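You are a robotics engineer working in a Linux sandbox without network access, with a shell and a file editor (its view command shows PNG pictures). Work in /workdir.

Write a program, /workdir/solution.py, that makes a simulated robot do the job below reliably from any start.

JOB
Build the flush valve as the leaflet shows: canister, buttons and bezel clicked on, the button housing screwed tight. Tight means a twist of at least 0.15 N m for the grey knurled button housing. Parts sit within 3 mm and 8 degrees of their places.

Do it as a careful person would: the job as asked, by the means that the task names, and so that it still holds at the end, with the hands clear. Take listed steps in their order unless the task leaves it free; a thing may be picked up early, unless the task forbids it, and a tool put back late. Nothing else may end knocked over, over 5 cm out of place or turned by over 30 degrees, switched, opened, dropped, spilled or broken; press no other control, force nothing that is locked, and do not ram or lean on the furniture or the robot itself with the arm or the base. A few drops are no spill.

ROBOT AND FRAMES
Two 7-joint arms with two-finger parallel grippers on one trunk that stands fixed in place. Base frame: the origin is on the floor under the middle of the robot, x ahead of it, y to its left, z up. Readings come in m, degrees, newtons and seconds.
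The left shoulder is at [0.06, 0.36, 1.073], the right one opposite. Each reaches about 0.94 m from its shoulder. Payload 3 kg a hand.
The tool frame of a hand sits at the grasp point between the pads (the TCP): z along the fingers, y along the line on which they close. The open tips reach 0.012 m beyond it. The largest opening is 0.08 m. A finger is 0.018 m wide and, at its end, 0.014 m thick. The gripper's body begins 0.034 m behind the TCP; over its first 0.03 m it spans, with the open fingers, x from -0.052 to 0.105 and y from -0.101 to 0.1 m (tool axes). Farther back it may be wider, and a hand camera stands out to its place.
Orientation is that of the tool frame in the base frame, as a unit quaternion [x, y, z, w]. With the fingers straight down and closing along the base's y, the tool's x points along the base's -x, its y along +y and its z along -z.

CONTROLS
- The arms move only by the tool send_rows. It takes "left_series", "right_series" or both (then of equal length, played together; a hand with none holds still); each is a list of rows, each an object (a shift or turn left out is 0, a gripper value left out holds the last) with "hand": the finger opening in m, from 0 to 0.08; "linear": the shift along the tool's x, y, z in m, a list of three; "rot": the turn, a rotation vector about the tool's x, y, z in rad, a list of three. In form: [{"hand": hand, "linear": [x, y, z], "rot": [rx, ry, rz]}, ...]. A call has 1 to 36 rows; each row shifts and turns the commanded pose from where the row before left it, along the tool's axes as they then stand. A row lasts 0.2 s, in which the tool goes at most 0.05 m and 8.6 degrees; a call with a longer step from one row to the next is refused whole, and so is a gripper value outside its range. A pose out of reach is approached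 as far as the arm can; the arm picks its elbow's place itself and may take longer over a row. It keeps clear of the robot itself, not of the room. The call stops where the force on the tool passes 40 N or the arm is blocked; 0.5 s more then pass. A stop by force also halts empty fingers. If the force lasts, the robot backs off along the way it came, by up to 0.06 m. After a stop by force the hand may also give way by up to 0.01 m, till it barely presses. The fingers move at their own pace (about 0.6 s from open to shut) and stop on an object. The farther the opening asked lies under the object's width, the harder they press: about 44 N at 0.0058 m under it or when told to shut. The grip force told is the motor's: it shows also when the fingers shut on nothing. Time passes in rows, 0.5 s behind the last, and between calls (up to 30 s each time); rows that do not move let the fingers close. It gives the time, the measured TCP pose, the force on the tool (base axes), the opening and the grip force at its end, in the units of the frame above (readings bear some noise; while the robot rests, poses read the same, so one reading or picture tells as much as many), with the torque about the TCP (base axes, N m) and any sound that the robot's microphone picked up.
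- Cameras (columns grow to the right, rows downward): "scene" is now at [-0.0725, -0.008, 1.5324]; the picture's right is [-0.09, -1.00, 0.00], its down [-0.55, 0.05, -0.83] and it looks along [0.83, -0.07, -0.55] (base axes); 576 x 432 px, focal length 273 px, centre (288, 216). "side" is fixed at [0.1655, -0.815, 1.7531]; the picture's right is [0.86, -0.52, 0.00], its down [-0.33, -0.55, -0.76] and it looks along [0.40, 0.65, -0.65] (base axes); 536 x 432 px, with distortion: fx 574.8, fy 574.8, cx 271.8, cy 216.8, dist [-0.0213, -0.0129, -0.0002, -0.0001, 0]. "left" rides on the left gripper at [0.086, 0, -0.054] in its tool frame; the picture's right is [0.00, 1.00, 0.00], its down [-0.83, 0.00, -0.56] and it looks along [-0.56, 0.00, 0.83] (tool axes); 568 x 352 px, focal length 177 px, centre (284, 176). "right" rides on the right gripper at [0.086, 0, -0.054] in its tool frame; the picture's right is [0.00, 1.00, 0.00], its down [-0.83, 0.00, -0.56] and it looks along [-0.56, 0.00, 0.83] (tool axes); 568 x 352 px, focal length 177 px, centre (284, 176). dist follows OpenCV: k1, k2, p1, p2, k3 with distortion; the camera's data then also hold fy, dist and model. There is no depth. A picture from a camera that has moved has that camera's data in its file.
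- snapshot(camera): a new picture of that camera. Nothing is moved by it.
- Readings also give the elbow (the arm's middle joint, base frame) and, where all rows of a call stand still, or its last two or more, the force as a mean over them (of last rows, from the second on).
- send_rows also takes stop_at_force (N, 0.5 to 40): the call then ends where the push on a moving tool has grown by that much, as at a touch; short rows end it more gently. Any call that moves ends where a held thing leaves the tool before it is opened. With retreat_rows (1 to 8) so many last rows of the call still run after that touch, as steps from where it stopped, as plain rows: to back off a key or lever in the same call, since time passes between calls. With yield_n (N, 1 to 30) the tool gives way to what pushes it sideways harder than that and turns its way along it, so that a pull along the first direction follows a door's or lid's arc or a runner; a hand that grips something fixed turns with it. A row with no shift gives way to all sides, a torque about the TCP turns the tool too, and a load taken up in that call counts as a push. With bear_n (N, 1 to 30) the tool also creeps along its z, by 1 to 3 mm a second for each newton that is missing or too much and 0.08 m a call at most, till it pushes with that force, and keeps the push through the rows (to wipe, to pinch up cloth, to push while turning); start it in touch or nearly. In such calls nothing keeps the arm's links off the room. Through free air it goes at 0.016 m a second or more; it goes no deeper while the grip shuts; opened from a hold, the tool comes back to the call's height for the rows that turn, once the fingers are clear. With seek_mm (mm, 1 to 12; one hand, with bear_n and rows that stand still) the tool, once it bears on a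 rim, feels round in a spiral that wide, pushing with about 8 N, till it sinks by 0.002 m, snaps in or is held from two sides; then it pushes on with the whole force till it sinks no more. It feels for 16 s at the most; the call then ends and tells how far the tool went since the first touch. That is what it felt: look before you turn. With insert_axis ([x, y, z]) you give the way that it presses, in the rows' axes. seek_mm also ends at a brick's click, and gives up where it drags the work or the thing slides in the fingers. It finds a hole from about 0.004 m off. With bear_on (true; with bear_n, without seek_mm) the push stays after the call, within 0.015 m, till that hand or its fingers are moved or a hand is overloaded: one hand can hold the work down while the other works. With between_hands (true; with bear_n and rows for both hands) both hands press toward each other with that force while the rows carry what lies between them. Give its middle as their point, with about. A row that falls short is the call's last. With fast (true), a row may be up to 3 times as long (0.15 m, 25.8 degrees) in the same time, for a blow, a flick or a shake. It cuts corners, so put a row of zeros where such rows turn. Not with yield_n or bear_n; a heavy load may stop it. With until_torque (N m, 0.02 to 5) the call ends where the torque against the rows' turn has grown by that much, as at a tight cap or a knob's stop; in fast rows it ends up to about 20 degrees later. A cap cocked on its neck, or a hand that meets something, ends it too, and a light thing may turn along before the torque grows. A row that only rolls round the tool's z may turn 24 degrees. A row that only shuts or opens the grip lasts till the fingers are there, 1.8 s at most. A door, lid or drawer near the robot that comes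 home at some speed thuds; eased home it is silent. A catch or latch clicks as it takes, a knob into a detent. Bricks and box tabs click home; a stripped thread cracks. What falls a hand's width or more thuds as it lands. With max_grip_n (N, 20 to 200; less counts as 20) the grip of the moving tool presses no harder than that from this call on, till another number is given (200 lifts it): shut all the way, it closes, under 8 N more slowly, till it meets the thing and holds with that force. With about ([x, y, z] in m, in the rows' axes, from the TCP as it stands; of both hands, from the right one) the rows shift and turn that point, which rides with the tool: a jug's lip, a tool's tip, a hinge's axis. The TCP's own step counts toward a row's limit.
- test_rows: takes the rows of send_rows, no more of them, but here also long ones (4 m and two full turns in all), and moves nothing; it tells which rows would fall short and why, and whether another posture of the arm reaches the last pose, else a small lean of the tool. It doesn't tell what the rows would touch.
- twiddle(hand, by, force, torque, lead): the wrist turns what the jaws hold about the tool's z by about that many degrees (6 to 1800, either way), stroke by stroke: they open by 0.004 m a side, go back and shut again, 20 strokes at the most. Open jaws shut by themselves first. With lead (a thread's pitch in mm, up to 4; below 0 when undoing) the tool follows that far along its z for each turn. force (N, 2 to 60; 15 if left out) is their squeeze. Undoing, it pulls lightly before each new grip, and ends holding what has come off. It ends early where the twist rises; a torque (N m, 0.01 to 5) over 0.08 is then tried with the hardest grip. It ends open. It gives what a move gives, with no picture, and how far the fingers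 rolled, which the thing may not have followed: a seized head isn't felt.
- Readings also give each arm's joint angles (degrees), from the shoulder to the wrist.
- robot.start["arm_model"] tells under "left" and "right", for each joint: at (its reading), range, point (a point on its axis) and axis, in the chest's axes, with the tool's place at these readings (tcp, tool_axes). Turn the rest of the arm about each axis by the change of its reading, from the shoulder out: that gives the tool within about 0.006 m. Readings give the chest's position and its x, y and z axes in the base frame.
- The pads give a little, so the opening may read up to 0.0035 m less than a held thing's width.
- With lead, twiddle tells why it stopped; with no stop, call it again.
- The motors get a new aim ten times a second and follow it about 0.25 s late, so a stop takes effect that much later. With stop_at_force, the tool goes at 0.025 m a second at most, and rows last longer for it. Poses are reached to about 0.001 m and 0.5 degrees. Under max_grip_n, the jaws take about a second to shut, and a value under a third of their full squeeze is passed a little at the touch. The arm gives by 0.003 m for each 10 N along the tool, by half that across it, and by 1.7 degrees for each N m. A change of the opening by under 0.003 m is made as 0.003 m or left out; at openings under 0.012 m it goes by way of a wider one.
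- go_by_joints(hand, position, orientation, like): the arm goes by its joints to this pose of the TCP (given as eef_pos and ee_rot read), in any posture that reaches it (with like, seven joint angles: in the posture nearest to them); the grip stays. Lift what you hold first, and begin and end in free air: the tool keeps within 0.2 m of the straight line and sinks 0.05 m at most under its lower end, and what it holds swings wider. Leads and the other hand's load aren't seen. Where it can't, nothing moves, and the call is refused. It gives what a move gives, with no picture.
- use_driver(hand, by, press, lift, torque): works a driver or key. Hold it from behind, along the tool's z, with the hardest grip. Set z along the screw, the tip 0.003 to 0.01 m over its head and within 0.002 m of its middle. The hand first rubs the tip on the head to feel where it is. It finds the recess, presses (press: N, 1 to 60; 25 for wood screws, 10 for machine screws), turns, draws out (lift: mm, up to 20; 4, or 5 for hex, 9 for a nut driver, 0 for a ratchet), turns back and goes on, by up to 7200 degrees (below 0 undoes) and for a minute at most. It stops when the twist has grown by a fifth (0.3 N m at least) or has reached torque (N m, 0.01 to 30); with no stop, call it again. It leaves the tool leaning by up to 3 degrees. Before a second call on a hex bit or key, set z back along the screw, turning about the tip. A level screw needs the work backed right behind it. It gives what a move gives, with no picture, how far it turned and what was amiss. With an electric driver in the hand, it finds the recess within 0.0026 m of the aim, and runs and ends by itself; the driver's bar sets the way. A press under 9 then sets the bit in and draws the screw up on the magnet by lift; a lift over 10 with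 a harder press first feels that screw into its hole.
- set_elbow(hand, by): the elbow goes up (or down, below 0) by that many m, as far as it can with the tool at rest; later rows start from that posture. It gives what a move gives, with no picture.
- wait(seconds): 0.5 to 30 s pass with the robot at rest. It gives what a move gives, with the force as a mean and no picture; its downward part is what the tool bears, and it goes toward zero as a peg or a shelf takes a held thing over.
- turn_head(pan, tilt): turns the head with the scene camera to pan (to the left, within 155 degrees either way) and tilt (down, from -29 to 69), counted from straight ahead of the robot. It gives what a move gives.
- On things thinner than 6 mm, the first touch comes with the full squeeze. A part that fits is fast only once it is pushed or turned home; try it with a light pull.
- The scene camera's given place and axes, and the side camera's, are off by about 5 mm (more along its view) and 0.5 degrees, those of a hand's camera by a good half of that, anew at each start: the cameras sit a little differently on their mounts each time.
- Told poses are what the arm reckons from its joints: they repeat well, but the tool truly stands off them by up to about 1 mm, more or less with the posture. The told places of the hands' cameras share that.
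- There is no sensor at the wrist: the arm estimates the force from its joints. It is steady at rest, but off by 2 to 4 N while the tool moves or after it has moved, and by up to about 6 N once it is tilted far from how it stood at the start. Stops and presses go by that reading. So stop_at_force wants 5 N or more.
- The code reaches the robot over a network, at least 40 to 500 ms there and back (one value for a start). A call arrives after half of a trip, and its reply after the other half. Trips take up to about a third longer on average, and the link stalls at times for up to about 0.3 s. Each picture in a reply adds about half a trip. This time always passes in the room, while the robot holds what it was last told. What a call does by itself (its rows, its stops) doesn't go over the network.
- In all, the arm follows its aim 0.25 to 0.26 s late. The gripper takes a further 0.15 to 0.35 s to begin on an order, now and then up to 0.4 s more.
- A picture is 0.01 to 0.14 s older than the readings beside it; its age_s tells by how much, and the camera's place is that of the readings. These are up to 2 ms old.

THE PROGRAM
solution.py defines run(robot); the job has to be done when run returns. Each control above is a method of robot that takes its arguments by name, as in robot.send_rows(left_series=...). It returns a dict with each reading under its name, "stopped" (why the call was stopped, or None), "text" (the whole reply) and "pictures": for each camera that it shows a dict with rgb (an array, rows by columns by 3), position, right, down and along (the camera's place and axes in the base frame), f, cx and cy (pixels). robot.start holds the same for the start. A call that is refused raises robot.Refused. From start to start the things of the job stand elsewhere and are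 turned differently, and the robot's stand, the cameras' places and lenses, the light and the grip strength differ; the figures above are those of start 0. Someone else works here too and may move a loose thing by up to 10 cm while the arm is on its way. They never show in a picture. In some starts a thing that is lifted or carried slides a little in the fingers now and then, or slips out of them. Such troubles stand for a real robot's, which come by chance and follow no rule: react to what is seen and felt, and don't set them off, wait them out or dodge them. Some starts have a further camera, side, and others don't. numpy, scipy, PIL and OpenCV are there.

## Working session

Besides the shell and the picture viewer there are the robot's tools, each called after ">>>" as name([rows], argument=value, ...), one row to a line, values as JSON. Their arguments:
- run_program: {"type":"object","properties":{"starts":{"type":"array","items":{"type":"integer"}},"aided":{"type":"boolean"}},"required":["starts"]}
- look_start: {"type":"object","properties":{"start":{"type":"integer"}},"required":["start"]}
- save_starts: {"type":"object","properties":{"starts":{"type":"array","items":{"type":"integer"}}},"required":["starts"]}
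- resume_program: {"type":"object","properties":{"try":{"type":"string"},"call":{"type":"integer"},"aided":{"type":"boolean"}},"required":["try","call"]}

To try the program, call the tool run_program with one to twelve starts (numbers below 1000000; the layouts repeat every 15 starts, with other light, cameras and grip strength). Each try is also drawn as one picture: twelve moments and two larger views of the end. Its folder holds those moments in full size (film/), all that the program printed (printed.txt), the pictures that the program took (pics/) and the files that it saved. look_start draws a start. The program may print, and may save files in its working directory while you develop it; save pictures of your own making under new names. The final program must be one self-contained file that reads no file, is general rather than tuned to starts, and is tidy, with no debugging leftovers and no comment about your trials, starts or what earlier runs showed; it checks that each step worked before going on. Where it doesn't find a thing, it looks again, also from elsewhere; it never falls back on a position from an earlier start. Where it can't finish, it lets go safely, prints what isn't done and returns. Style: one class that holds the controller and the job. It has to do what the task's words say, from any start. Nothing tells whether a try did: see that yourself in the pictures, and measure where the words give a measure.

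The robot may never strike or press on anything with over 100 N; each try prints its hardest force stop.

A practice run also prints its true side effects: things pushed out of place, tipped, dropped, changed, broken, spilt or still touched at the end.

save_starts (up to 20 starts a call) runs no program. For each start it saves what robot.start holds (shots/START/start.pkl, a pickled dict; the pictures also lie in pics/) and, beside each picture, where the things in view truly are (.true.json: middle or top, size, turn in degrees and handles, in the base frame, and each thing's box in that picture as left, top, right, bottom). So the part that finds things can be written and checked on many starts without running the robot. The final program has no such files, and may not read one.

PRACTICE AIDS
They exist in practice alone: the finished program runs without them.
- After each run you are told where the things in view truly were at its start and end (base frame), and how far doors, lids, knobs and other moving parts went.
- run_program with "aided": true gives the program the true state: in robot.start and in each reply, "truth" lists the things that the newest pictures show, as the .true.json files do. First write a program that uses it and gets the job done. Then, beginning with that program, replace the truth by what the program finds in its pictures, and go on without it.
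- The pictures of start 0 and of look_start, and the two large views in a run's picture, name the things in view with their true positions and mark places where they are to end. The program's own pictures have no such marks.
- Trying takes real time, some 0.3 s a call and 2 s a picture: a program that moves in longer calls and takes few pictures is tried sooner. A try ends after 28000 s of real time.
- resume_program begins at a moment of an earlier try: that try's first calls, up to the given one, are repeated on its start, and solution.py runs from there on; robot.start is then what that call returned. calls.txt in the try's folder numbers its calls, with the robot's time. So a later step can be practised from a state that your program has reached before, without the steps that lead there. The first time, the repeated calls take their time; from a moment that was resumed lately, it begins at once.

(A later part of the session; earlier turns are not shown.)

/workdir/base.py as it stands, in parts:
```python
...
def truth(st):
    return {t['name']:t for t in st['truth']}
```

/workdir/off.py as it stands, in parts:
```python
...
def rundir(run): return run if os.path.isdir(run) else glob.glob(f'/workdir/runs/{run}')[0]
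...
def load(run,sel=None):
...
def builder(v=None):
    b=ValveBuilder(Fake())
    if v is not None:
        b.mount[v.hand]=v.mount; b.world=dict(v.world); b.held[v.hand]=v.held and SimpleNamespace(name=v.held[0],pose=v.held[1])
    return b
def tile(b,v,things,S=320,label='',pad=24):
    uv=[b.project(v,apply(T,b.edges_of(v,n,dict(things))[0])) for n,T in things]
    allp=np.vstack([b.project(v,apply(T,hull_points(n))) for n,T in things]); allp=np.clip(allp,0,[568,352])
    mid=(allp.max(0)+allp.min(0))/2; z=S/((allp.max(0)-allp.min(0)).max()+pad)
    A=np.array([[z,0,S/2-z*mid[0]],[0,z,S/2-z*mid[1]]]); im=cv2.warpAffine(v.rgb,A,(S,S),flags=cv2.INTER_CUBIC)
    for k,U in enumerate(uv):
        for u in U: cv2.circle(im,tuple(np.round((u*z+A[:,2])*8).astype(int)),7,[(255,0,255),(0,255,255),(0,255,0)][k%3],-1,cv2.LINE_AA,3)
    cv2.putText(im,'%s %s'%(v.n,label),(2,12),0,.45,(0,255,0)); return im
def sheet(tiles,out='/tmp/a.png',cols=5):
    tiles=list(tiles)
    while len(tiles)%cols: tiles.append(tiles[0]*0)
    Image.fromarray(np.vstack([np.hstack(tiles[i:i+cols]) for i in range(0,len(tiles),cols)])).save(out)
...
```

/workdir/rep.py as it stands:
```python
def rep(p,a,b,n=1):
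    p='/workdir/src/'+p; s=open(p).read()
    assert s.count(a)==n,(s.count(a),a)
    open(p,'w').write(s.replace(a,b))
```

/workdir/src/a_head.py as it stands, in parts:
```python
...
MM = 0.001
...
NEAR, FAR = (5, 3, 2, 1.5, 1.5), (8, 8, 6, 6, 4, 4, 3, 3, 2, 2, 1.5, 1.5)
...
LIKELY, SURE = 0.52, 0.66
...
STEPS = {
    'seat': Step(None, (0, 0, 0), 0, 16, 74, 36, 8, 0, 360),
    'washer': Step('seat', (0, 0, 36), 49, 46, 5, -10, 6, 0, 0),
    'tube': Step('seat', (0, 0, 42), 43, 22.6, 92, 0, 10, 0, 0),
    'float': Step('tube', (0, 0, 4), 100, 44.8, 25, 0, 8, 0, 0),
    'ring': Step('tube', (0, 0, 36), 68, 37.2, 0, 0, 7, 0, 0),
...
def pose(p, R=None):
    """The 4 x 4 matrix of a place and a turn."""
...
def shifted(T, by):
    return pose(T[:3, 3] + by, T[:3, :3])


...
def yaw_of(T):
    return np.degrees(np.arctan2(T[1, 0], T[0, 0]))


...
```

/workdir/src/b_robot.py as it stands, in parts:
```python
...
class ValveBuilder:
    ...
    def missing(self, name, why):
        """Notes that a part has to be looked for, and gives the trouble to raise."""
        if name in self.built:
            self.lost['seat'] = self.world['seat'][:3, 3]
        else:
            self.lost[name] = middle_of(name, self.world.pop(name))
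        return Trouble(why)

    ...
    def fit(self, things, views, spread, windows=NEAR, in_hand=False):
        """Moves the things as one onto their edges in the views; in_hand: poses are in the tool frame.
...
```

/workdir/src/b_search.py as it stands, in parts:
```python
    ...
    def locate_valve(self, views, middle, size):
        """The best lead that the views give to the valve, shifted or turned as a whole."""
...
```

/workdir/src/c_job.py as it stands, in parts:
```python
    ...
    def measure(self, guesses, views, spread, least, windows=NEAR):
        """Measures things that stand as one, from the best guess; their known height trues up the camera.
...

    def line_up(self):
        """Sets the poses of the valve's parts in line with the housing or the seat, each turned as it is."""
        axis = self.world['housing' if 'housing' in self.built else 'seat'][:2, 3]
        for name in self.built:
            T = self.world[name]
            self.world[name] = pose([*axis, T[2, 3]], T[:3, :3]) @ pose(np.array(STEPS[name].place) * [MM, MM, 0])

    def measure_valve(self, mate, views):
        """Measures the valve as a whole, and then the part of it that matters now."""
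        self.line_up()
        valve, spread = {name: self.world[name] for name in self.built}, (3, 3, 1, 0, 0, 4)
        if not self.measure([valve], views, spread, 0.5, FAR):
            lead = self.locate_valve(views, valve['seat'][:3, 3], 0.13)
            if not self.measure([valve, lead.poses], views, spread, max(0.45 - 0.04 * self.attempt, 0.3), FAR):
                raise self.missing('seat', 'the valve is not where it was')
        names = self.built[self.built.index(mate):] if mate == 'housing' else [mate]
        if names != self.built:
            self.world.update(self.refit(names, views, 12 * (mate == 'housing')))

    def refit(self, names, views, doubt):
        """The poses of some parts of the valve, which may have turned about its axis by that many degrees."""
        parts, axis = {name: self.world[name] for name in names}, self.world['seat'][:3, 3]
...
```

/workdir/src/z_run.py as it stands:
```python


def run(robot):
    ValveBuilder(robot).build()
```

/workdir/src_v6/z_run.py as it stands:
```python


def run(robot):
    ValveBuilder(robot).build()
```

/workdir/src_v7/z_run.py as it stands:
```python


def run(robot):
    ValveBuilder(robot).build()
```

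```bash
cd /workdir && cat > /tmp/v3.py <<'EOF'
exec(open('/workdir/off.py').read())
tiles=[]
for arg in sys.argv[1:]:
    run,call=arg.split('@'); d=rundir(run); D=pickle.load(open(d+'/trace.pkl','rb'))
    kw=next(kw for n,c,kw,_,_ in D['trace'] if n==int(call) and c=='fit' and 'seat' in kw['things'])
    V,tr=load(d,lambda i,n:n in kw['views'])
    views=[V[k] for k in kw['views']]; v=views[-1]; b=builder(v); b.mount=dict(kw['mount']); b.world=dict(kw['world']); h=kw['held'][v.hand]; b.held[v.hand]=h and SimpleNamespace(name=h[0],pose=h[1])
    b.built=list(kw['things']); b.line_up(); f,s=b.fit({k:b.world[k] for k in b.built},views,kw['spread'],FAR); b.world.update(f)
    print(arg,' '.join('%s %s y%.0f/%.0f t%.0f'%(n[:4],np.round((f[n]-v.truth[n])[:3,3]*1000,1),yaw_of(f[n]),yaw_of(v.truth[n]),0) for n in('seat','canister','pipe','brace','housing') if n in f))
    tiles+=[tile(b,v,list(f.items()),420,'%.2f'%s) for v in (views*3)[:3]]
sheet(tiles,cols=3)
EOF
python /tmp/v3.py 050_start176@409 051_start196@367; python sm.py 050_start176 | cut -c1-600 | sed -n 9,14p
```

```text
050_start176@409 seat [1.  1.2 2.4] y-85/-84 t0 cani [ 0.4 -0.8  2.1] y-85/-144 t0 pipe [-0.3  0.4  2.4] y-85/6 t0 brac [-0.  -0.7  2.2] y-85/96 t0 hous [ 0.4 -0.8  2.1] y-90/-88 t0
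051_start196@367 seat [-1.7  1.9  1.5] y-59/-59 t0 cani [-1.4 -0.2  1.3] y-59/-98 t0 pipe [-2.3  2.2  1.5] y-59/-149 t0 brac [-1.4 -0.6  1.4] y-61/119 t0 hous [-1.4 -0.2  1.5] y-63/-62 t0
215/404s pipe right p0 0 0 -68 d0 .85 g29.1 .64 .58 h.85 H.85 X X X X o v29.77 X o v-0.34 .47
266/489s brace left p0 0 78 -51 d0 .94 .87 .35 g44.1 .61 .72 h.49 H.49 o v1.63 .70 .64 .42
293/535s housing left p0 0 -40 -6 d0 .84 .27 g47.3 .64 .76 h.87 H.87 o v0.79 POP SNAP .55 g47.1 POP SNAP .46 g47.3 .47 g47.3 turned 750.1 <yaws tight | true S -85 H-C 56 B-S -11> .38 .26 .29 .33 .40 .34 .20 .16 .24 .19 .13 .14 .21 .11 .41 <the valve is not where it was> .35 .36 .38 .56 .42 .47 .57 .21 .17 .22 .19 .22 .24 <found seat [722.9  -3.4 740. ] yaw -84.3 tilt 0.0> .31 .24 .24 .29 .32 .29 .19 .14 .18 .16 .10 .14 .17 .14 .41 g47.1 turned 754.8 <yaws tight | true S -86 H-C 54 B-S -12> .51 <yaws back, seen B-S 0.7 | true S -86 H-C 55 B-S -1>
439/794s green rod right p0 0 0 -5 d1 .93 g8.6 .71 h.91 H.91 o v0.83 .67
466/836s blue rod right p0 0 0 -18 d1 .93 g11.8 .71 h.70 H.94 o v1.01 .92
494/883s small button right p0 0 0 -45 d0 .86 g16.0 .72 h.63 H.63 o SNAP v-0.17
```

View /tmp/a.png

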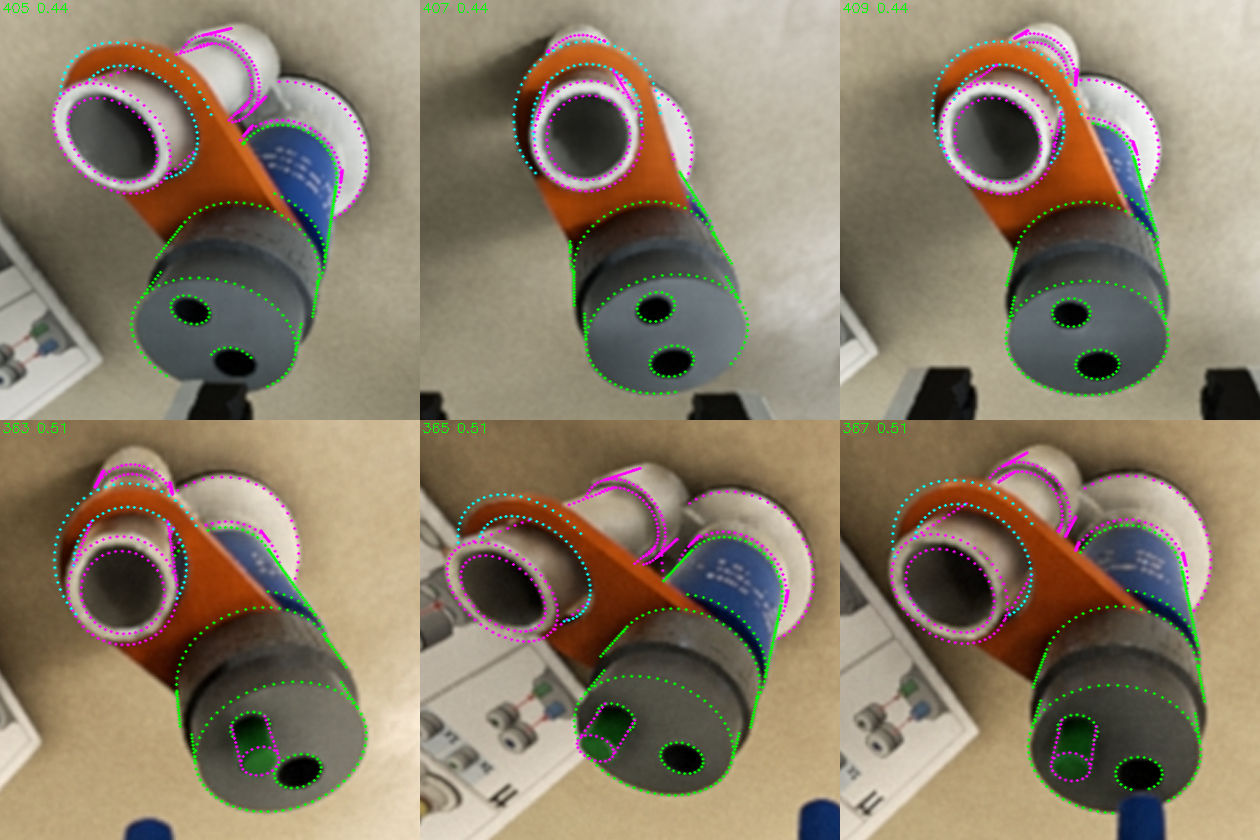

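```bash
cd /workdir && cat > /tmp/p5.py <<'EOF'
from rep import rep
s=open('src/c_job.py').read()
a=s.index('    def line_up(self):'); b=s.index("        names = self.built[self.built.index(mate):]")
s=s[:a]+'''    def measure_valve(self, mate, views):
        """Measures the valve as a whole, and then the part of it that matters now.

        It may be as it was last seen, have followed its top part, or have been shifted."""
        valve, spread = {name: self.world[name] for name in self.built}, (3, 3, 1, 0, 0, 4)
        axis = valve.get('housing', valve['seat'])[:2, 3]
        guesses = [valve, {name: pose([*axis, T[2, 3]], T[:3, :3]) @ pose(np.array(STEPS[name].place) * [MM, MM, 0])
                           for name, T in valve.items()}]
        if not self.measure(guesses, views, spread, 0.5, FAR):
            lead = self.locate_valve(views, valve['seat'][:3, 3], 0.13)
            guesses += [lead.poses] * bool(lead.score > LIKELY)
            if not self.measure(guesses, views, spread, max(0.42 - 0.04 * self.attempt, 0.3), FAR):
                raise self.missing('seat', 'the valve is not where it was')
'''+s[b:]
open('src/c_job.py','w').write(s)
EOF
python /tmp/p5.py; sed -n '/def measure_valve/,/def refit/p' src/c_job.py; ./mk.sh x4
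```

```text
    def measure_valve(self, mate, views):
        """Measures the valve as a whole, and then the part of it that matters now.

        It may be as it was last seen, have followed its top part, or have been shifted."""
        valve, spread = {name: self.world[name] for name in self.built}, (3, 3, 1, 0, 0, 4)
        axis = valve.get('housing', valve['seat'])[:2, 3]
        guesses = [valve, {name: pose([*axis, T[2, 3]], T[:3, :3]) @ pose(np.array(STEPS[name].place) * [MM, MM, 0])
                           for name, T in valve.items()}]
        if not self.measure(guesses, views, spread, 0.5, FAR):
            lead = self.locate_valve(views, valve['seat'][:3, 3], 0.13)
            guesses += [lead.poses] * bool(lead.score > LIKELY)
            if not self.measure(guesses, views, spread, max(0.42 - 0.04 * self.attempt, 0.3), FAR):
                raise self.missing('seat', 'the valve is not where it was')
        names = self.built[self.built.index(mate):] if mate == 'housing' else [mate]
        if names != self.built:
            self.world.update(self.refit(names, views, 12 * (mate == 'housing')))

    def refit(self, names, views, doubt):
```

>>> run_program(starts=[190,192,197,199,200,201,202,203,204,206,208,209], aided=true)

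```text
start 190: the program ran to its end; ended at 990 s after 502 calls; force stops 0; side effects: none; picture: runs/053_start190/film.png
truly, at the start (base frame, m): valve seat middle [0.785, 0.014, 0.782], turned -58.0 degrees; red seal washer middle [0.789, -0.131, 0.761], turned -74.0 degrees; black piston tube middle [0.819, 0.166, 0.792], turned -77.0 degrees; yellow float middle [0.73, 0.159, 0.756], turned -91.0 degrees; steel weight ring middle [0.668, 0.068, 0.745], turned -126.0 degrees; white overflow pipe middle [0.826, -0.265, 0.81], turned -74.0 degrees; orange pipe brace middle [0.728, 0.339, 0.745], turned -107.0 degrees; blue push rod middle [0.803, -0.184, 0.763], turned -74.0 degrees; green push rod middle [0.814, -0.222, 0.763], turned -74.0 degrees; blue valve canister middle [0.818, 0.287, 0.796], turned -74.0 degrees; grey knurled button housing middle [0.637, 0.238, 0.76], turned -73.0 degrees; large flush button middle [0.719, -0.151, 0.749], turned -97.0 degrees; small flush button middle [0.619, -0.188, 0.749], turned -114.0 degrees; chrome button bezel middle [0.701, -0.307, 0.756], turned -90.0 degrees; valve parts board middle [0.807, -0.198, 0.755], turned -74.0 degrees
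truly, at the end (base frame, m): valve seat middle [0.755, -0.005, 0.782], turned -56.0 degrees; red seal washer middle [0.747, 0.008, 0.779], turned -110.0 degrees; black piston tube middle [0.747, 0.008, 0.834], turned -54.0 degrees; yellow float middle [0.746, 0.008, 0.802], turned -118.0 degrees; steel weight ring middle [0.747, 0.007, 0.823], turned -102.0 degrees; white overflow pipe middle [0.779, -0.041, 0.825], turned -116.0 degrees; orange pipe brace middle [0.761, -0.018, 0.866], turned -59.0 degrees; blue push rod middle [0.745, 0.017, 0.91], turned -36.0 degrees; green push rod middle [0.749, -0.005, 0.91], turned -57.0 degrees; blue valve canister middle [0.747, 0.007, 0.832], turned -115.0 degrees; grey knurled button housing middle [0.747, 0.008, 0.891], turned -82.0 degrees; large flush button middle [0.745, 0.017, 0.925], turned -49.0 degrees; small flush button middle [0.749, -0.005, 0.925], turned -57.0 degrees; chrome button bezel middle [0.747, 0.008, 0.912], turned -80.0 degrees; valve parts board middle [0.807, -0.198, 0.755], turned -74.0 degrees
ring: the ring is not where it was
ring: the ring is not where it was
The flush valve is built.
done 990.0 4 0

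start 192: the program ran to its end; ended at 897 s after 491 calls; force stops 0; side effects: none; picture: runs/053_start192/film.png
truly, at the start (base frame, m): valve seat middle [0.702, 0.007, 0.782], turned -123.0 degrees; red seal washer middle [0.813, -0.242, 0.761], turned -71.0 degrees; black piston tube middle [0.835, 0.076, 0.792], turned -89.0 degrees; yellow float middle [0.722, 0.171, 0.756], turned -104.0 degrees; steel weight ring middle [0.623, 0.134, 0.745], turned -68.0 degrees; white overflow pipe middle [0.857, -0.374, 0.81], turned -71.0 degrees; orange pipe brace middle [0.797, 0.3, 0.745], turned -97.0 degrees; blue push rod middle [0.83, -0.294, 0.763], turned -71.0 degrees; green push rod middle [0.843, -0.332, 0.763], turned -71.0 degrees; blue valve canister middle [0.931, 0.239, 0.796], turned -93.0 degrees; grey knurled button housing middle [0.586, 0.283, 0.76], turned -105.0 degrees; large flush button middle [0.837, -0.116, 0.749], turned -105.0 degrees; small flush button middle [0.657, -0.216, 0.749], turned -99.0 degrees; chrome button bezel middle [0.588, -0.24, 0.756], turned -127.0 degrees
truly, at the end (base frame, m): valve seat middle [0.703, 0.005, 0.782], turned -123.0 degrees; red seal washer middle [0.711, 0.018, 0.779], turned -34.0 degrees; black piston tube middle [0.711, 0.018, 0.834], turned -93.0 degrees; yellow float middle [0.711, 0.017, 0.802], turned -138.0 degrees; steel weight ring middle [0.711, 0.018, 0.823], turned -69.0 degrees; white overflow pipe middle [0.679, -0.03, 0.824], turned -10.0 degrees; orange pipe brace middle [0.696, -0.007, 0.866], turned -122.0 degrees; blue push rod middle [0.716, 0.025, 0.91], turned -46.0 degrees; blue valve canister middle [0.712, 0.017, 0.832], turned -116.0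 degrees; grey knurled button housing middle [0.712, 0.017, 0.891], turned -123.0 degrees; large flush button middle [0.716, 0.025, 0.925], turned -95.0 degrees; small flush button middle [0.705, 0.006, 0.925], turned -72.0 degrees; chrome button bezel middle [0.712, 0.017, 0.912], turned -122.0 degrees; valve parts board middle [0.835, -0.308, 0.755], turned -72.0 degrees
float: the float is not where it was
bezel: the bezel slipped out of the fingers
bezel: the bezel slipped out of the fingers
The flush valve is built.
done 897.3 4 0

start 197: the program ran to its end; ended at 871 s after 466 calls; force stops 0; side effects: none; picture: runs/053_start197/film.png
truly, at the start (base frame, m): valve seat middle [0.709, 0.003, 0.782], turned -82.0 degrees; red seal washer middle [0.849, -0.187, 0.761], turned -89.0 degrees; black piston tube middle [0.823, 0.183, 0.792], turned -109.0 degrees; yellow float middle [0.595, 0.073, 0.756], turned -108.0 degrees; steel weight ring middle [0.653, 0.14, 0.745], turned -94.0 degrees; white overflow pipe middle [0.852, -0.327, 0.81], turned -89.0 degrees; orange pipe brace middle [0.747, 0.302, 0.745], turned -68.0 degrees; blue push rod middle [0.85, -0.242, 0.763], turned -89.0 degrees; green push rod middle [0.851, -0.282, 0.763], turned -89.0 degrees; blue valve canister middle [0.911, 0.174, 0.796], turned -87.0 degrees; grey knurled button housing middle [0.61, 0.32, 0.76], turned -66.0 degrees; large flush button middle [0.778, -0.101, 0.749], turned -61.0 degrees; small flush button middle [0.776, -0.205, 0.749], turned -83.0 degrees; chrome button bezel middle [0.611, -0.249, 0.756], turned -95.0 degrees
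truly, at the end (base frame, m): valve seat middle [0.709, 0.007, 0.782], turned -82.0 degrees; red seal washer middle [0.706, 0.021, 0.779], turned -74.0 degrees; black piston tube middle [0.706, 0.021, 0.834], turned -120.0 degrees; yellow float middle [0.707, 0.021, 0.802], turned -118.0 degrees; steel weight ring middle [0.706, 0.022, 0.823], turned -96.0 degrees; white overflow pipe middle [0.716, -0.036, 0.824], turned 8.0 degrees; orange pipe brace middle [0.71, -0.006, 0.866], turned -81.0 degrees; blue push rod middle [0.705, 0.032, 0.91], turned -51.0 degrees; blue valve canister middle [0.706, 0.022, 0.832], turned -90.0 degrees; grey knurled button housing middle [0.706, 0.022, 0.891], turned -82.0 degrees; large flush button middle [0.705, 0.032, 0.925], turned -114.0 degrees; small flush button middle [0.708, 0.008, 0.925], turned -16.0 degrees; chrome button bezel middle [0.706, 0.022, 0.912], turned -81.0 degrees; valve parts board middle [0.85, -0.257, 0.755], turned -89.0 degrees
The flush valve is built.
done 870.6 4 0

start 199: the program ran to its end; ended at 815 s after 449 calls; force stops 0; side effects: none; picture: runs/053_start199/film.png
truly, at the start (base frame, m): valve seat middle [0.721, -0.014, 0.782], turned -102.0 degrees; red seal washer middle [0.837, -0.17, 0.761], turned -82.0 degrees; black piston tube middle [0.836, 0.088, 0.792], turned -70.0 degrees; yellow float middle [0.706, 0.166, 0.756], turned -118.0 degrees; steel weight ring middle [0.601, 0.076, 0.745], turned -98.0 degrees; white overflow pipe middle [0.857, -0.309, 0.81], turned -82.0 degrees; orange pipe brace middle [0.722, 0.295, 0.745], turned -85.0 degrees; blue push rod middle [0.845, -0.224, 0.763], turned -82.0 degrees; green push rod middle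 [0.851, -0.264, 0.763], turned -82.0 degrees; blue valve canister middle [0.823, 0.274, 0.796], turned -73.0 degrees; grey knurled button housing middle [0.616, 0.282, 0.76], turned -108.0 degrees; large flush button middle [0.586, -0.122, 0.749], turned -54.0 degrees; small flush button middle [0.815, -0.107, 0.749], turned -57.0 degrees; chrome button bezel middle [0.614, -0.26, 0.756], turned -110.0 degrees
truly, at the end (base frame, m): valve seat middle [0.723, -0.013, 0.782], turned -101.0 degrees; black piston tube middle [0.726, 0.002, 0.834], turned -81.0 degrees; yellow float middle [0.726, 0.003, 0.802], turned -137.0 degrees; white overflow pipe middle [0.715, -0.055, 0.824], turned -8.0 degrees; orange pipe brace middle [0.721, -0.026, 0.866], turned -101.0 degrees; blue push rod middle [0.728, 0.012, 0.91], turned -63.0 degrees; blue valve canister middle [0.726, 0.002, 0.832], turned -93.0 degrees; grey knurled button housing middle [0.726, 0.002, 0.891], turned -100.0 degrees; large flush button middle [0.728, 0.012, 0.925], turned -74.0 degrees; chrome button bezel middle [0.726, 0.002, 0.912], turned -99.0 degrees; valve parts board middle [0.847, -0.239, 0.755], turned -82.0 degrees
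The flush valve is built.
done 815.0 4 0

start 200: the program ran to its end; ended at 829 s after 476 calls; force stops 0; side effects: none; picture: runs/053_start200/film.png
truly, at the start (base frame, m): valve seat middle [0.751, 0.03, 0.782], turned -125.0 degrees; red seal washer middle [0.837, -0.105, 0.761], turned -103.0 degrees; black piston tube middle [0.857, 0.207, 0.792], turned -86.0 degrees; yellow float middle [0.748, 0.169, 0.756], turned -82.0 degrees; steel weight ring middle [0.621, 0.128, 0.745], turned -101.0 degrees; white overflow pipe middle [0.805, -0.241, 0.81], turned -103.0 degrees; orange pipe brace middle [0.762, 0.34, 0.745], turned -63.0 degrees; blue push rod middle [0.824, -0.159, 0.763], turned -103.0 degrees; green push rod middle [0.815, -0.198, 0.763], turned -103.0 degrees; blue valve canister middle [0.932, 0.164, 0.796], turned -99.0 degrees; grey knurled button housing middle [0.612, 0.246, 0.76], turned -63.0 degrees; large flush button middle [0.623, -0.056, 0.749], turned -108.0 degrees; small flush button middle [0.735, -0.13, 0.749], turned -75.0 degrees; chrome button bezel middle [0.576, -0.127, 0.756], turned -91.0 degrees; valve parts board middle [0.821, -0.173, 0.755], turned -103.0 degrees
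truly, at the end (base frame, m): valve seat middle [0.723, 0.005, 0.782], turned -121.0 degrees; red seal washer middle [0.73, 0.019, 0.779], turned -94.0 degrees; black piston tube middle [0.731, 0.018, 0.834], turned -96.0 degrees; yellow float middle [0.732, 0.017, 0.802], turned -97.0 degrees; steel weight ring middle [0.731, 0.018, 0.823], turned -82.0 degrees; white overflow pipe middle [0.701, -0.032, 0.824], turned -59.0 degrees; orange pipe brace middle [0.716, -0.007, 0.866], turned 60.0 degrees; blue push rod middle [0.736, 0.027, 0.91], turned -96.0 degrees; green push rod middle [0.724, 0.007, 0.91], turned -83.0 degrees; blue valve canister middle [0.731, 0.018, 0.832], turned -109.0 degrees; grey knurled button housing middle [0.731, 0.018, 0.891], turned -119.0 degrees; large flush button middle [0.736, 0.027, 0.925], turned -76.0 degrees; small flush button middle [0.724, 0.007, 0.925], turned -120.0 degrees; chrome button bezel middle [0.731, 0.018, 0.912], turned -120.0 degrees; valve parts board middle [0.821, -0.173, 0.755], turned -103.0 degrees
The flush valve is built.
done 829.4 4 0

start 201: the program ran to its end; ended at 884 s after 464 calls; force stops 0; side effects: none; picture: runs/053_start201/film.png
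truly, at the start (base frame, m): valve seat middle [0.777, 0.001, 0.782], turned -110.0 degrees; red seal washer middle [0.848, -0.248, 0.761], turned -111.0 degrees; black piston tube middle [0.861, 0.143, 0.792], turned -81.0 degrees; yellow float middle [0.703, 0.192, 0.756], turned -88.0 degrees; steel weight ring middle [0.578, 0.107, 0.745], turned -74.0 degrees; white overflow pipe middle [0.798, -0.379, 0.81], turned -111.0 degrees; orange pipe brace middle [0.788, 0.297, 0.745], turned -90.0 degrees; blue push rod middle [0.828, -0.3, 0.763], turned -111.0 degrees; green push rod middle [0.814, -0.337, 0.763], turned -111.0 degrees; blue valve canister middle [0.872, 0.253, 0.796], turned -99.0 degrees; grey knurled button housing middle [0.636, 0.256, 0.76], turned -90.0 degrees; large flush button middle [0.734, -0.11, 0.749], turned -93.0 degrees; small flush button middle [0.718, -0.217, 0.749], turned -91.0 degrees; chrome button bezel middle [0.6, -0.133, 0.756], turned -107.0 degrees; valve parts board middle [0.823, -0.314, 0.755], turned -111.0 degrees
truly, at the end (base frame, m): valve seat middle [0.743, 0.008, 0.782], turned -109.0 degrees; red seal washer middle [0.748, 0.022, 0.779], turned -89.0 degrees; black piston tube middle [0.748, 0.023, 0.834], turned -110.0 degrees; yellow float middle [0.749, 0.022, 0.802], turned -108.0 degrees; steel weight ring middle [0.748, 0.023, 0.823], turned -73.0 degrees; white overflow pipe middle [0.729, -0.032, 0.824], turned -40.0 degrees; orange pipe brace middle [0.739, -0.005, 0.866], turned -108.0 degrees; blue push rod middle [0.751, 0.032, 0.91], turned -88.0 degrees; green push rod middle [0.745, 0.01, 0.91], turned -88.0 degrees; blue valve canister middle [0.748, 0.022, 0.832], turned -118.0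 degrees; grey knurled button housing middle [0.748, 0.022, 0.891], turned -107.0 degrees; large flush button middle [0.751, 0.032, 0.925], turned -131.0 degrees; small flush button middle [0.745, 0.01, 0.925], turned -48.0 degrees; chrome button bezel middle [0.748, 0.022, 0.912], turned -106.0 degrees; valve parts board middle [0.823, -0.314, 0.755], turned -111.0 degrees
The flush valve is built.
done 883.5 4 0

start 202: the program ran to its end; ended at 870 s after 492 calls; force stops 0; side effects: none; picture: runs/053_start202/film.png
truly, at the start (base frame, m): valve seat middle [0.785, -0.039, 0.782], turned -95.0 degrees; red seal washer middle [0.833, -0.24, 0.761], turned -115.0 degrees; black piston tube middle [0.871, 0.073, 0.792], turned -84.0 degrees; yellow float middle [0.66, 0.067, 0.756], turned -69.0 degrees; steel weight ring middle [0.577, 0.099, 0.745], turned -63.0 degrees; white overflow pipe middle [0.774, -0.367, 0.81], turned -115.0 degrees; orange pipe brace middle [0.767, 0.316, 0.745], turned -82.0 degrees; blue push rod middle [0.81, -0.29, 0.763], turned -115.0 degrees; green push rod middle [0.793, -0.326, 0.763], turned -115.0 degrees; blue valve canister middle [0.917, 0.17, 0.796], turned -79.0 degrees; grey knurled button housing middle [0.596, 0.233, 0.76], turned -90.0 degrees; large flush button middle [0.638, -0.074, 0.749], turned -76.0 degrees; small flush button middle [0.783, -0.169, 0.749], turned -83.0 degrees; chrome button bezel middle [0.644, -0.154, 0.756], turned -50.0 degrees; valve parts board middle [0.804, -0.303, 0.755], turned -115.0 degrees
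truly, at the end (base frame, m): valve seat middle [0.752, -0.022, 0.782], turned -95.0 degrees; red seal washer middle [0.753, -0.007, 0.779], turned -100.0 degrees; black piston tube middle [0.753, -0.007, 0.834], turned -99.0 degrees; yellow float middle [0.753, -0.007, 0.802], turned -51.0 degrees; steel weight ring middle [0.754, -0.006, 0.823], turned -81.0 degrees; white overflow pipe middle [0.749, -0.065, 0.824], turned -34.0 degrees; orange pipe brace middle [0.751, -0.035, 0.866], turned -94.0 degrees; blue push rod middle [0.755, 0.003, 0.91], turned -82.0 degrees; green push rod middle [0.752, -0.02, 0.91], turned -91.0 degrees; blue valve canister middle [0.754, -0.006, 0.832], turned -95.0 degrees; grey knurled button housing middle [0.754, -0.006, 0.891], turned -97.0 degrees; large flush button middle [0.755, 0.003, 0.925], turned -54.0 degrees; small flush button middle [0.752, -0.02, 0.925], turned -100.0 degrees; chrome button bezel middle [0.754, -0.006, 0.912], turned -97.0 degrees; valve parts board middle [0.803, -0.303, 0.755], turned -115.0 degrees
float: the float is not where it was
The flush valve is built.
done 870.1 4 0

start 203: the program ran to its end; ended at 1108 s after 503 calls; force stops 0; side effects: none; picture: runs/053_start203/film.png
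truly, at the start (base frame, m): valve seat middle [0.786, 0.011, 0.782], turned -90.0 degrees; red seal washer middle [0.833, -0.121, 0.761], turned -82.0 degrees; black piston tube middle [0.826, 0.123, 0.792], turned -75.0 degrees; yellow float middle [0.732, 0.141, 0.756], turned -80.0 degrees; steel weight ring middle [0.636, 0.081, 0.745], turned -59.0 degrees; white overflow pipe middle [0.852, -0.26, 0.81], turned -82.0 degrees; orange pipe brace middle [0.701, 0.323, 0.745], turned -94.0 degrees; blue push rod middle [0.841, -0.176, 0.763], turned -82.0 degrees; green push rod middle [0.846, -0.215, 0.763], turned -82.0 degrees; blue valve canister middle [0.843, 0.285, 0.796], turned -61.0 degrees; grey knurled button housing middle [0.595, 0.261, 0.76], turned -60.0 degrees; large flush button middle [0.733, -0.141, 0.749], turned -56.0 degrees; small flush button middle [0.69, -0.274, 0.749], turned -84.0 degrees; chrome button bezel middle [0.626, -0.174, 0.756], turned -118.0 degrees; valve parts board middle [0.843, -0.191, 0.755], turned -82.0 degrees
truly, at the end (base frame, m): valve seat middle [0.721, -0.01, 0.782], turned -90.0 degrees; black piston tube middle [0.72, 0.005, 0.834], turned -84.0 degrees; yellow float middle [0.721, 0.004, 0.802], turned -58.0 degrees; white overflow pipe middle [0.722, -0.053, 0.824], turned 0.0 degrees; orange pipe brace middle [0.721, -0.024, 0.866], turned 93.0 degrees; blue push rod middle [0.719, 0.014, 0.91], turned -49.0 degrees; green push rod middle [0.721, -0.008, 0.91], turned -67.0 degrees; blue valve canister middle [0.72, 0.005, 0.832], turned -78.0 degrees; grey knurled button housing middle [0.72, 0.005, 0.891], turned -86.0 degrees; large flush button middle [0.719, 0.014, 0.925], turned -83.0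 degrees; chrome button bezel middle [0.72, 0.005, 0.912], turned -85.0 degrees
The flush valve is built.
done 1107.7 4 0

start 204: the program ran to its end; ended at 941 s after 489 calls; force stops 0; side effects: none; picture: runs/053_start204/film.png
truly, at the start (base frame, m): valve seat middle [0.757, -0.013, 0.782], turned -127.0 degrees; red seal washer middle [0.84, -0.189, 0.761], turned -57.0 degrees; black piston tube middle [0.84, 0.133, 0.792], turned -67.0 degrees; yellow float middle [0.75, 0.149, 0.756], turned -76.0 degrees; steel weight ring middle [0.654, 0.12, 0.745], turned -124.0 degrees; white overflow pipe middle [0.915, -0.307, 0.81], turned -57.0 degrees; orange pipe brace middle [0.688, 0.266, 0.745], turned -55.0 degrees; blue push rod middle [0.869, -0.235, 0.763], turned -57.0 degrees; green push rod middle [0.891, -0.269, 0.763], turned -57.0 degrees; blue valve canister middle [0.813, 0.276, 0.796], turned -104.0 degrees; grey knurled button housing middle [0.571, 0.259, 0.76], turned -79.0 degrees; large flush button middle [0.627, -0.104, 0.749], turned -65.0 degrees; small flush button middle [0.724, -0.154, 0.749], turned -85.0 degrees; chrome button bezel middle [0.633, -0.206, 0.756], turned -111.0 degrees; valve parts board middle [0.877, -0.248, 0.755], turned -57.0 degrees
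truly, at the end (base frame, m): valve seat middle [0.719, -0.009, 0.782], turned -126.0 degrees; red seal washer middle [0.727, 0.004, 0.779], turned -32.0 degrees; black piston tube middle [0.727, 0.003, 0.834], turned -62.0 degrees; yellow float middle [0.728, 0.003, 0.802], turned -123.0 degrees; steel weight ring middle [0.727, 0.003, 0.823], turned -130.0 degrees; white overflow pipe middle [0.694, -0.044, 0.824], turned -25.0 degrees; orange pipe brace middle [0.71, -0.019, 0.866], turned 55.0 degrees; blue push rod middle [0.732, 0.012, 0.91], turned -33.0 degrees; green push rod middle [0.719, -0.006, 0.91], turned -32.0 degrees; blue valve canister middle [0.727, 0.004, 0.832], turned -121.0 degrees; grey knurled button housing middle [0.727, 0.004, 0.891], turned -125.0 degrees; large flush button middle [0.732, 0.012, 0.925], turned 26.0 degrees; small flush button middle [0.719, -0.006, 0.925], turned -121.0 degrees; chrome button bezel middle [0.727, 0.004, 0.912], turned -127.0 degrees
large button: the large button is not where it was
The flush valve is built.
done 941.1 4 0

start 206: the program ran to its end; ended at 884 s after 502 calls; force stops 0; side effects: none; picture: runs/053_start206/film.png
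truly, at the start (base frame, m): valve seat middle [0.753, -0.025, 0.782], turned -85.0 degrees; red seal washer middle [0.809, -0.182, 0.761], turned -87.0 degrees; black piston tube middle [0.86, 0.153, 0.792], turned -86.0 degrees; yellow float middle [0.634, 0.073, 0.756], turned -128.0 degrees; steel weight ring middle [0.579, 0.195, 0.745], turned -58.0 degrees; white overflow pipe middle [0.817, -0.322, 0.81], turned -87.0 degrees; orange pipe brace middle [0.719, 0.29, 0.745], turned -108.0 degrees; blue push rod middle [0.812, -0.237, 0.763], turned -87.0 degrees; green push rod middle [0.815, -0.277, 0.763], turned -87.0 degrees; blue valve canister middle [0.816, 0.279, 0.796], turned -120.0 degrees; grey knurled button housing middle [0.62, 0.326, 0.76], turned -82.0 degrees; large flush button middle [0.688, -0.188, 0.749], turned -78.0 degrees; small flush button middle [0.618, -0.1, 0.749], turned -109.0 degrees; chrome button bezel middle [0.618, -0.258, 0.756], turned -94.0 degrees; valve parts board middle [0.813, -0.252, 0.755], turned -87.0 degrees
truly, at the end (base frame, m): valve seat middle [0.723, -0.012, 0.782], turned -84.0 degrees; red seal washer middle [0.721, 0.003, 0.779], turned -77.0 degrees; black piston tube middle [0.721, 0.003, 0.834], turned -87.0 degrees; yellow float middle [0.721, 0.003, 0.802], turned -128.0 degrees; steel weight ring middle [0.721, 0.003, 0.823], turned -75.0 degrees; white overflow pipe middle [0.728, -0.055, 0.824], turned 5.0 degrees; orange pipe brace middle [0.724, -0.025, 0.866], turned 96.0 degrees; blue push rod middle [0.721, 0.013, 0.91], turned -62.0 degrees; green push rod middle [0.723, -0.01, 0.91], turned -73.0 degrees; blue valve canister middle [0.721, 0.003, 0.832], turned -144.0 degrees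; grey knurled button housing middle [0.721, 0.003, 0.891], turned -84.0 degrees; large flush button middle [0.721, 0.013, 0.925], turned 158.0 degrees; small flush button middle [0.723, -0.01, 0.925], turned -47.0 degrees; chrome button bezel middle [0.721, 0.003, 0.912], turned -83.0 degrees; valve parts board middle [0.813, -0.252, 0.755], turned -87.0 degrees
blue rod: the blue rod slipped out of the fingers
The flush valve is built.
done 883.7 4 0

start 208: the program ran to its end; ended at 839 s after 457 calls; force stops 0; side effects: none; picture: runs/053_start208/film.png
truly, at the start (base frame, m): valve seat middle [0.722, 0.007, 0.782], turned -61.0 degrees; red seal washer middle [0.783, -0.207, 0.761], turned -62.0 degrees; black piston tube middle [0.807, 0.218, 0.792], turned -91.0 degrees; yellow float middle [0.74, 0.163, 0.756], turned -81.0 degrees; steel weight ring middle [0.594, 0.104, 0.745], turned -124.0 degrees; white overflow pipe middle [0.848, -0.331, 0.81], turned -62.0 degrees; orange pipe brace middle [0.71, 0.298, 0.745], turned -94.0 degrees; blue push rod middle [0.808, -0.256, 0.763], turned -62.0 degrees; green push rod middle [0.827, -0.292, 0.763], turned -62.0 degrees; blue valve canister middle [0.815, 0.297, 0.796], turned -106.0 degrees; grey knurled button housing middle [0.64, 0.238, 0.76], turned -94.0 degrees; large flush button middle [0.692, -0.134, 0.749], turned -72.0 degrees; small flush button middle [0.781, -0.131, 0.749], turned -83.0 degrees; chrome button bezel middle [0.635, -0.267, 0.756], turned -117.0 degrees; valve parts board middle [0.815, -0.269, 0.755], turned -62.0 degrees
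truly, at the end (base frame, m): valve seat middle [0.722, 0.008, 0.782], turned -62.0 degrees; white overflow pipe middle [0.743, -0.029, 0.824], turned 58.0 degrees; orange pipe brace middle [0.73, -0.004, 0.866], turned 119.0 degrees; blue valve canister middle [0.716, 0.022, 0.832], turned -130.0 degrees; grey knurled button housing middle [0.716, 0.022, 0.891], turned -60.0 degrees; large flush button middle [0.711, 0.03, 0.925], turned -12.0 degrees; small flush button middle [0.723, 0.01, 0.925], turned 160.0 degrees; chrome button bezel middle [0.716, 0.022, 0.912], turned -58.0 degrees; valve parts board middle [0.815, -0.269, 0.755], turned -62.0 degrees
float: the float slipped out of the fingers
The flush valve is built.
done 839.0 4 0

start 209: the program ran to its end; ended at 906 s after 522 calls; force stops 0; side effects: none; picture: runs/053_start209/film.png
truly, at the start (base frame, m): valve seat middle [0.74, -0.047, 0.782], turned -101.0 degrees; red seal washer middle [0.799, -0.198, 0.761], turned -75.0 degrees; black piston tube middle [0.887, 0.116, 0.792], turned -83.0 degrees; yellow float middle [0.787, 0.071, 0.756], turned -73.0 degrees; steel weight ring middle [0.676, 0.08, 0.745], turned -92.0 degrees; white overflow pipe middle [0.835, -0.333, 0.81], turned -75.0 degrees; orange pipe brace middle [0.743, 0.352, 0.745], turned -93.0 degrees; blue push rod middle [0.813, -0.251, 0.763], turned -75.0 degrees; green push rod middle [0.823, -0.29, 0.763], turned -75.0 degrees; blue valve canister middle [0.856, 0.264, 0.796], turned -72.0 degrees; grey knurled button housing middle [0.587, 0.25, 0.76], turned -106.0 degrees; large flush button middle [0.593, -0.117, 0.749], turned -105.0 degrees; small flush button middle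 [0.714, -0.264, 0.749], turned -58.0 degrees; chrome button bezel middle [0.639, -0.26, 0.756], turned -114.0 degrees; valve parts board middle [0.817, -0.266, 0.755], turned -75.0 degrees
truly, at the end (base frame, m): valve seat middle [0.711, -0.031, 0.782], turned -99.0 degrees; red seal washer middle [0.714, -0.016, 0.779], turned -34.0 degrees; black piston tube middle [0.713, -0.016, 0.834], turned -93.0 degrees; yellow float middle [0.713, -0.016, 0.802], turned -112.0 degrees; steel weight ring middle [0.712, -0.016, 0.823], turned -62.0 degrees; white overflow pipe middle [0.704, -0.074, 0.824], turned 4.0 degrees; orange pipe brace middle [0.71, -0.045, 0.866], turned 82.0 degrees; blue push rod middle [0.714, -0.007, 0.91], turned -41.0 degrees; green push rod middle [0.712, -0.03, 0.91], turned -53.0 degrees; blue valve canister middle [0.713, -0.016, 0.832], turned -90.0 degrees; grey knurled button housing middle [0.713, -0.016, 0.891], turned -96.0 degrees; large flush button middle [0.714, -0.007, 0.925], turned -61.0 degrees; small flush button middle [0.712, -0.03, 0.925], turned -5.0 degrees; chrome button bezel middle [0.713, -0.016, 0.912], turned -94.0 degrees; valve parts board middle [0.817, -0.266, 0.755], turned -75.0 degrees
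ring: the ring slipped out of the fingers
ring: the ring slipped out of the fingers
The flush valve is built.
done 905.7 4 0
```

```bash
cd /workdir && cp -r src src_v8 && python final.py final_v3.py; grep -h "note moved seat\|===== seat\|note posture\|yaws back\|calibrated" runs/053_start203/log.txt; python sm.py 053_start203 | cut -c1-330; grep -h "yaws back" runs/053*/log.txt | cut -c1-100; grep -c "note posture" runs/053*/log.txt | tr '\n' ' '; grep -h calibrated runs/053*/log.txt | awk '{print $5}' | sort | head -3
```

```text
lines 1564 over 120: []
[44 109s] calibrated left 0.84 [ 1.54 -1.33 -0.88]
[44 109s] calibrated right 0.80 [ 2.17  3.44 -3.85]
[44 109s] calibrated left 0.84 [ 1.58 -1.32 -0.86]
[44 109s] calibrated right 0.80 [ 2.16  3.47 -3.87]
[44 109s] ===== seat right [-30. -25.   0.]
[87 220s] ===== seat left [-35.   0.   0.]
[370 816s] note yaws back, seen B-S 1.8 | true S -90 H-C -8 B-S 3
## runs/053_start203
44/109s seat right [-30. -25.   0.] .75 .75 g15.2
62/173s washer right p20 20 -30 0 d15 .86 g45.7 .69 .69 h.78 H.78 o v15.24 <moved washer [  0.   0. -15.] yaw 0> .83 .38 .12
87/220s seat left [-35.   0.   0.] .82 .82 .84 g15.5
106/262s tube left p10 10 0 1 d0 .80 g22.5 .84 .84 .89 h.71 H.71 o v-0.7 .62
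131/308s float left p0 0 -30 0 d43 .76 g43.0 .75 .75 .71 h.66 H.66 o v44.18 <moved float [  2.  -1. -43.] yaw 2> .82 .66 .40 .34 .37 .46 .46 .25
155/360s ring left p0 0 0 2 d22 .62 g36.0 .76 .73 .60 h.74 H.74 o v21.37 <moved ring [  0.   0. -21.] yaw 0> .55 .61 .34 .18 .65 .58 .40 .24
187/426s canister left p5 5 0 3 d0 .76 g32.8 .76 .72 .86 h.72 H.72 o v1.09 SNAP click28
213/484s pipe right p10 10 0 -62 d0 .86 g29.3 .76 .75 .73 h.80 H.80 o v-0.13 .92
239/536s brace left p0 0 89 -60 d0 .95 .33 g44.2 .73 .72 .80 h.55 H.61 o v1.03 .74 .84 .54
264/590s housing left p0 0 -20 -17 d0 .89 .26 g47.3 .67 .66 .73 h.89 H.89 o v0.8 .69 .73 g47.5 POP SNAP .67 .70 g47.5 .72 .73 g47.5 turned 740.7 <yaws tight | true S -91 H-C -9 B-S -7> .73 .72 <yaws back, seen B-S 1.8 | true S -90 H-C -8 B-S 3>
370/816s green rod right p15 15 0 2 d3 .79 g9.0 .80 .79 h.55 H.89 o v3.3 .69
396/874s blue rod right p15 15 0 -18 d3 .94 g11.8 .77 .76 h.70 H.81 o v2.88 .95
424/933s small button right p0 0 20 -43 d0 .88 g15.5 .77 .73 h.75 H.75 o v0.82 SNAP click14
451/992s large button right p0 0 -80 -42 d0 .75 g22.5 .72 .68 h.79 H.79 o v0.28 SNAP click14
476/1045s bezel right p0 0 20 -3 d0 .96 g54.5 .82 .81 h.86 H.86 o v0.84 SNAP click18
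[379 754s] note yaws back, seen B-S -2.7 | true S -56 H-C 33 B-S -3
[320 598s] note yaws back, seen B-S 1.1 | true S -123 H-C -7 B-S 1
[338 640s] note yaws back, seen B-S 0.4 | true S -82 H-C 9 B-S 1
[319 587s] note yaws back, seen B-S 0.4 | true S -101 H-C -7 B-S 0
[343 605s] note yaws back, seen B-S 2.0 | true S -121 H-C -10 B-S 1
[337 650s] note yaws back, seen B-S 1.4 | true S -109 H-C 11 B-S 1
[365 658s] note yaws back, seen B-S -0.8 | true S -94 H-C -2 B-S 0
[370 816s] note yaws back, seen B-S 1.8 | true S -90 H-C -8 B-S 3
[344 655s] note yaws back, seen B-S 0.1 | true S -126 H-C -4 B-S 1
[350 621s] note yaws back, seen B-S 0.6 | true S -84 H-C 60 B-S 0
[335 622s] note yaws back, seen B-S 0.4 | true S -62 H-C 70 B-S 1
[389 684s] note yaws back, seen B-S 2.8 | true S -99 H-C -6 B-S 1
runs/053_start190/log.txt:0 runs/053_start192/log.txt:1 runs/053_start197/log.txt:0 runs/053_start199/log.txt:0 runs/053_start200/log.txt:0 runs/053_start201/log.txt:0 runs/053_start202/log.txt:0 runs/053_start203/log.txt:0 runs/053_start204/log.txt:1 runs/053_start206/log.txt:0 runs/053_start208/log.txt:0 runs/053_start209/log.txt:0 0.73
0.76
0.76
```

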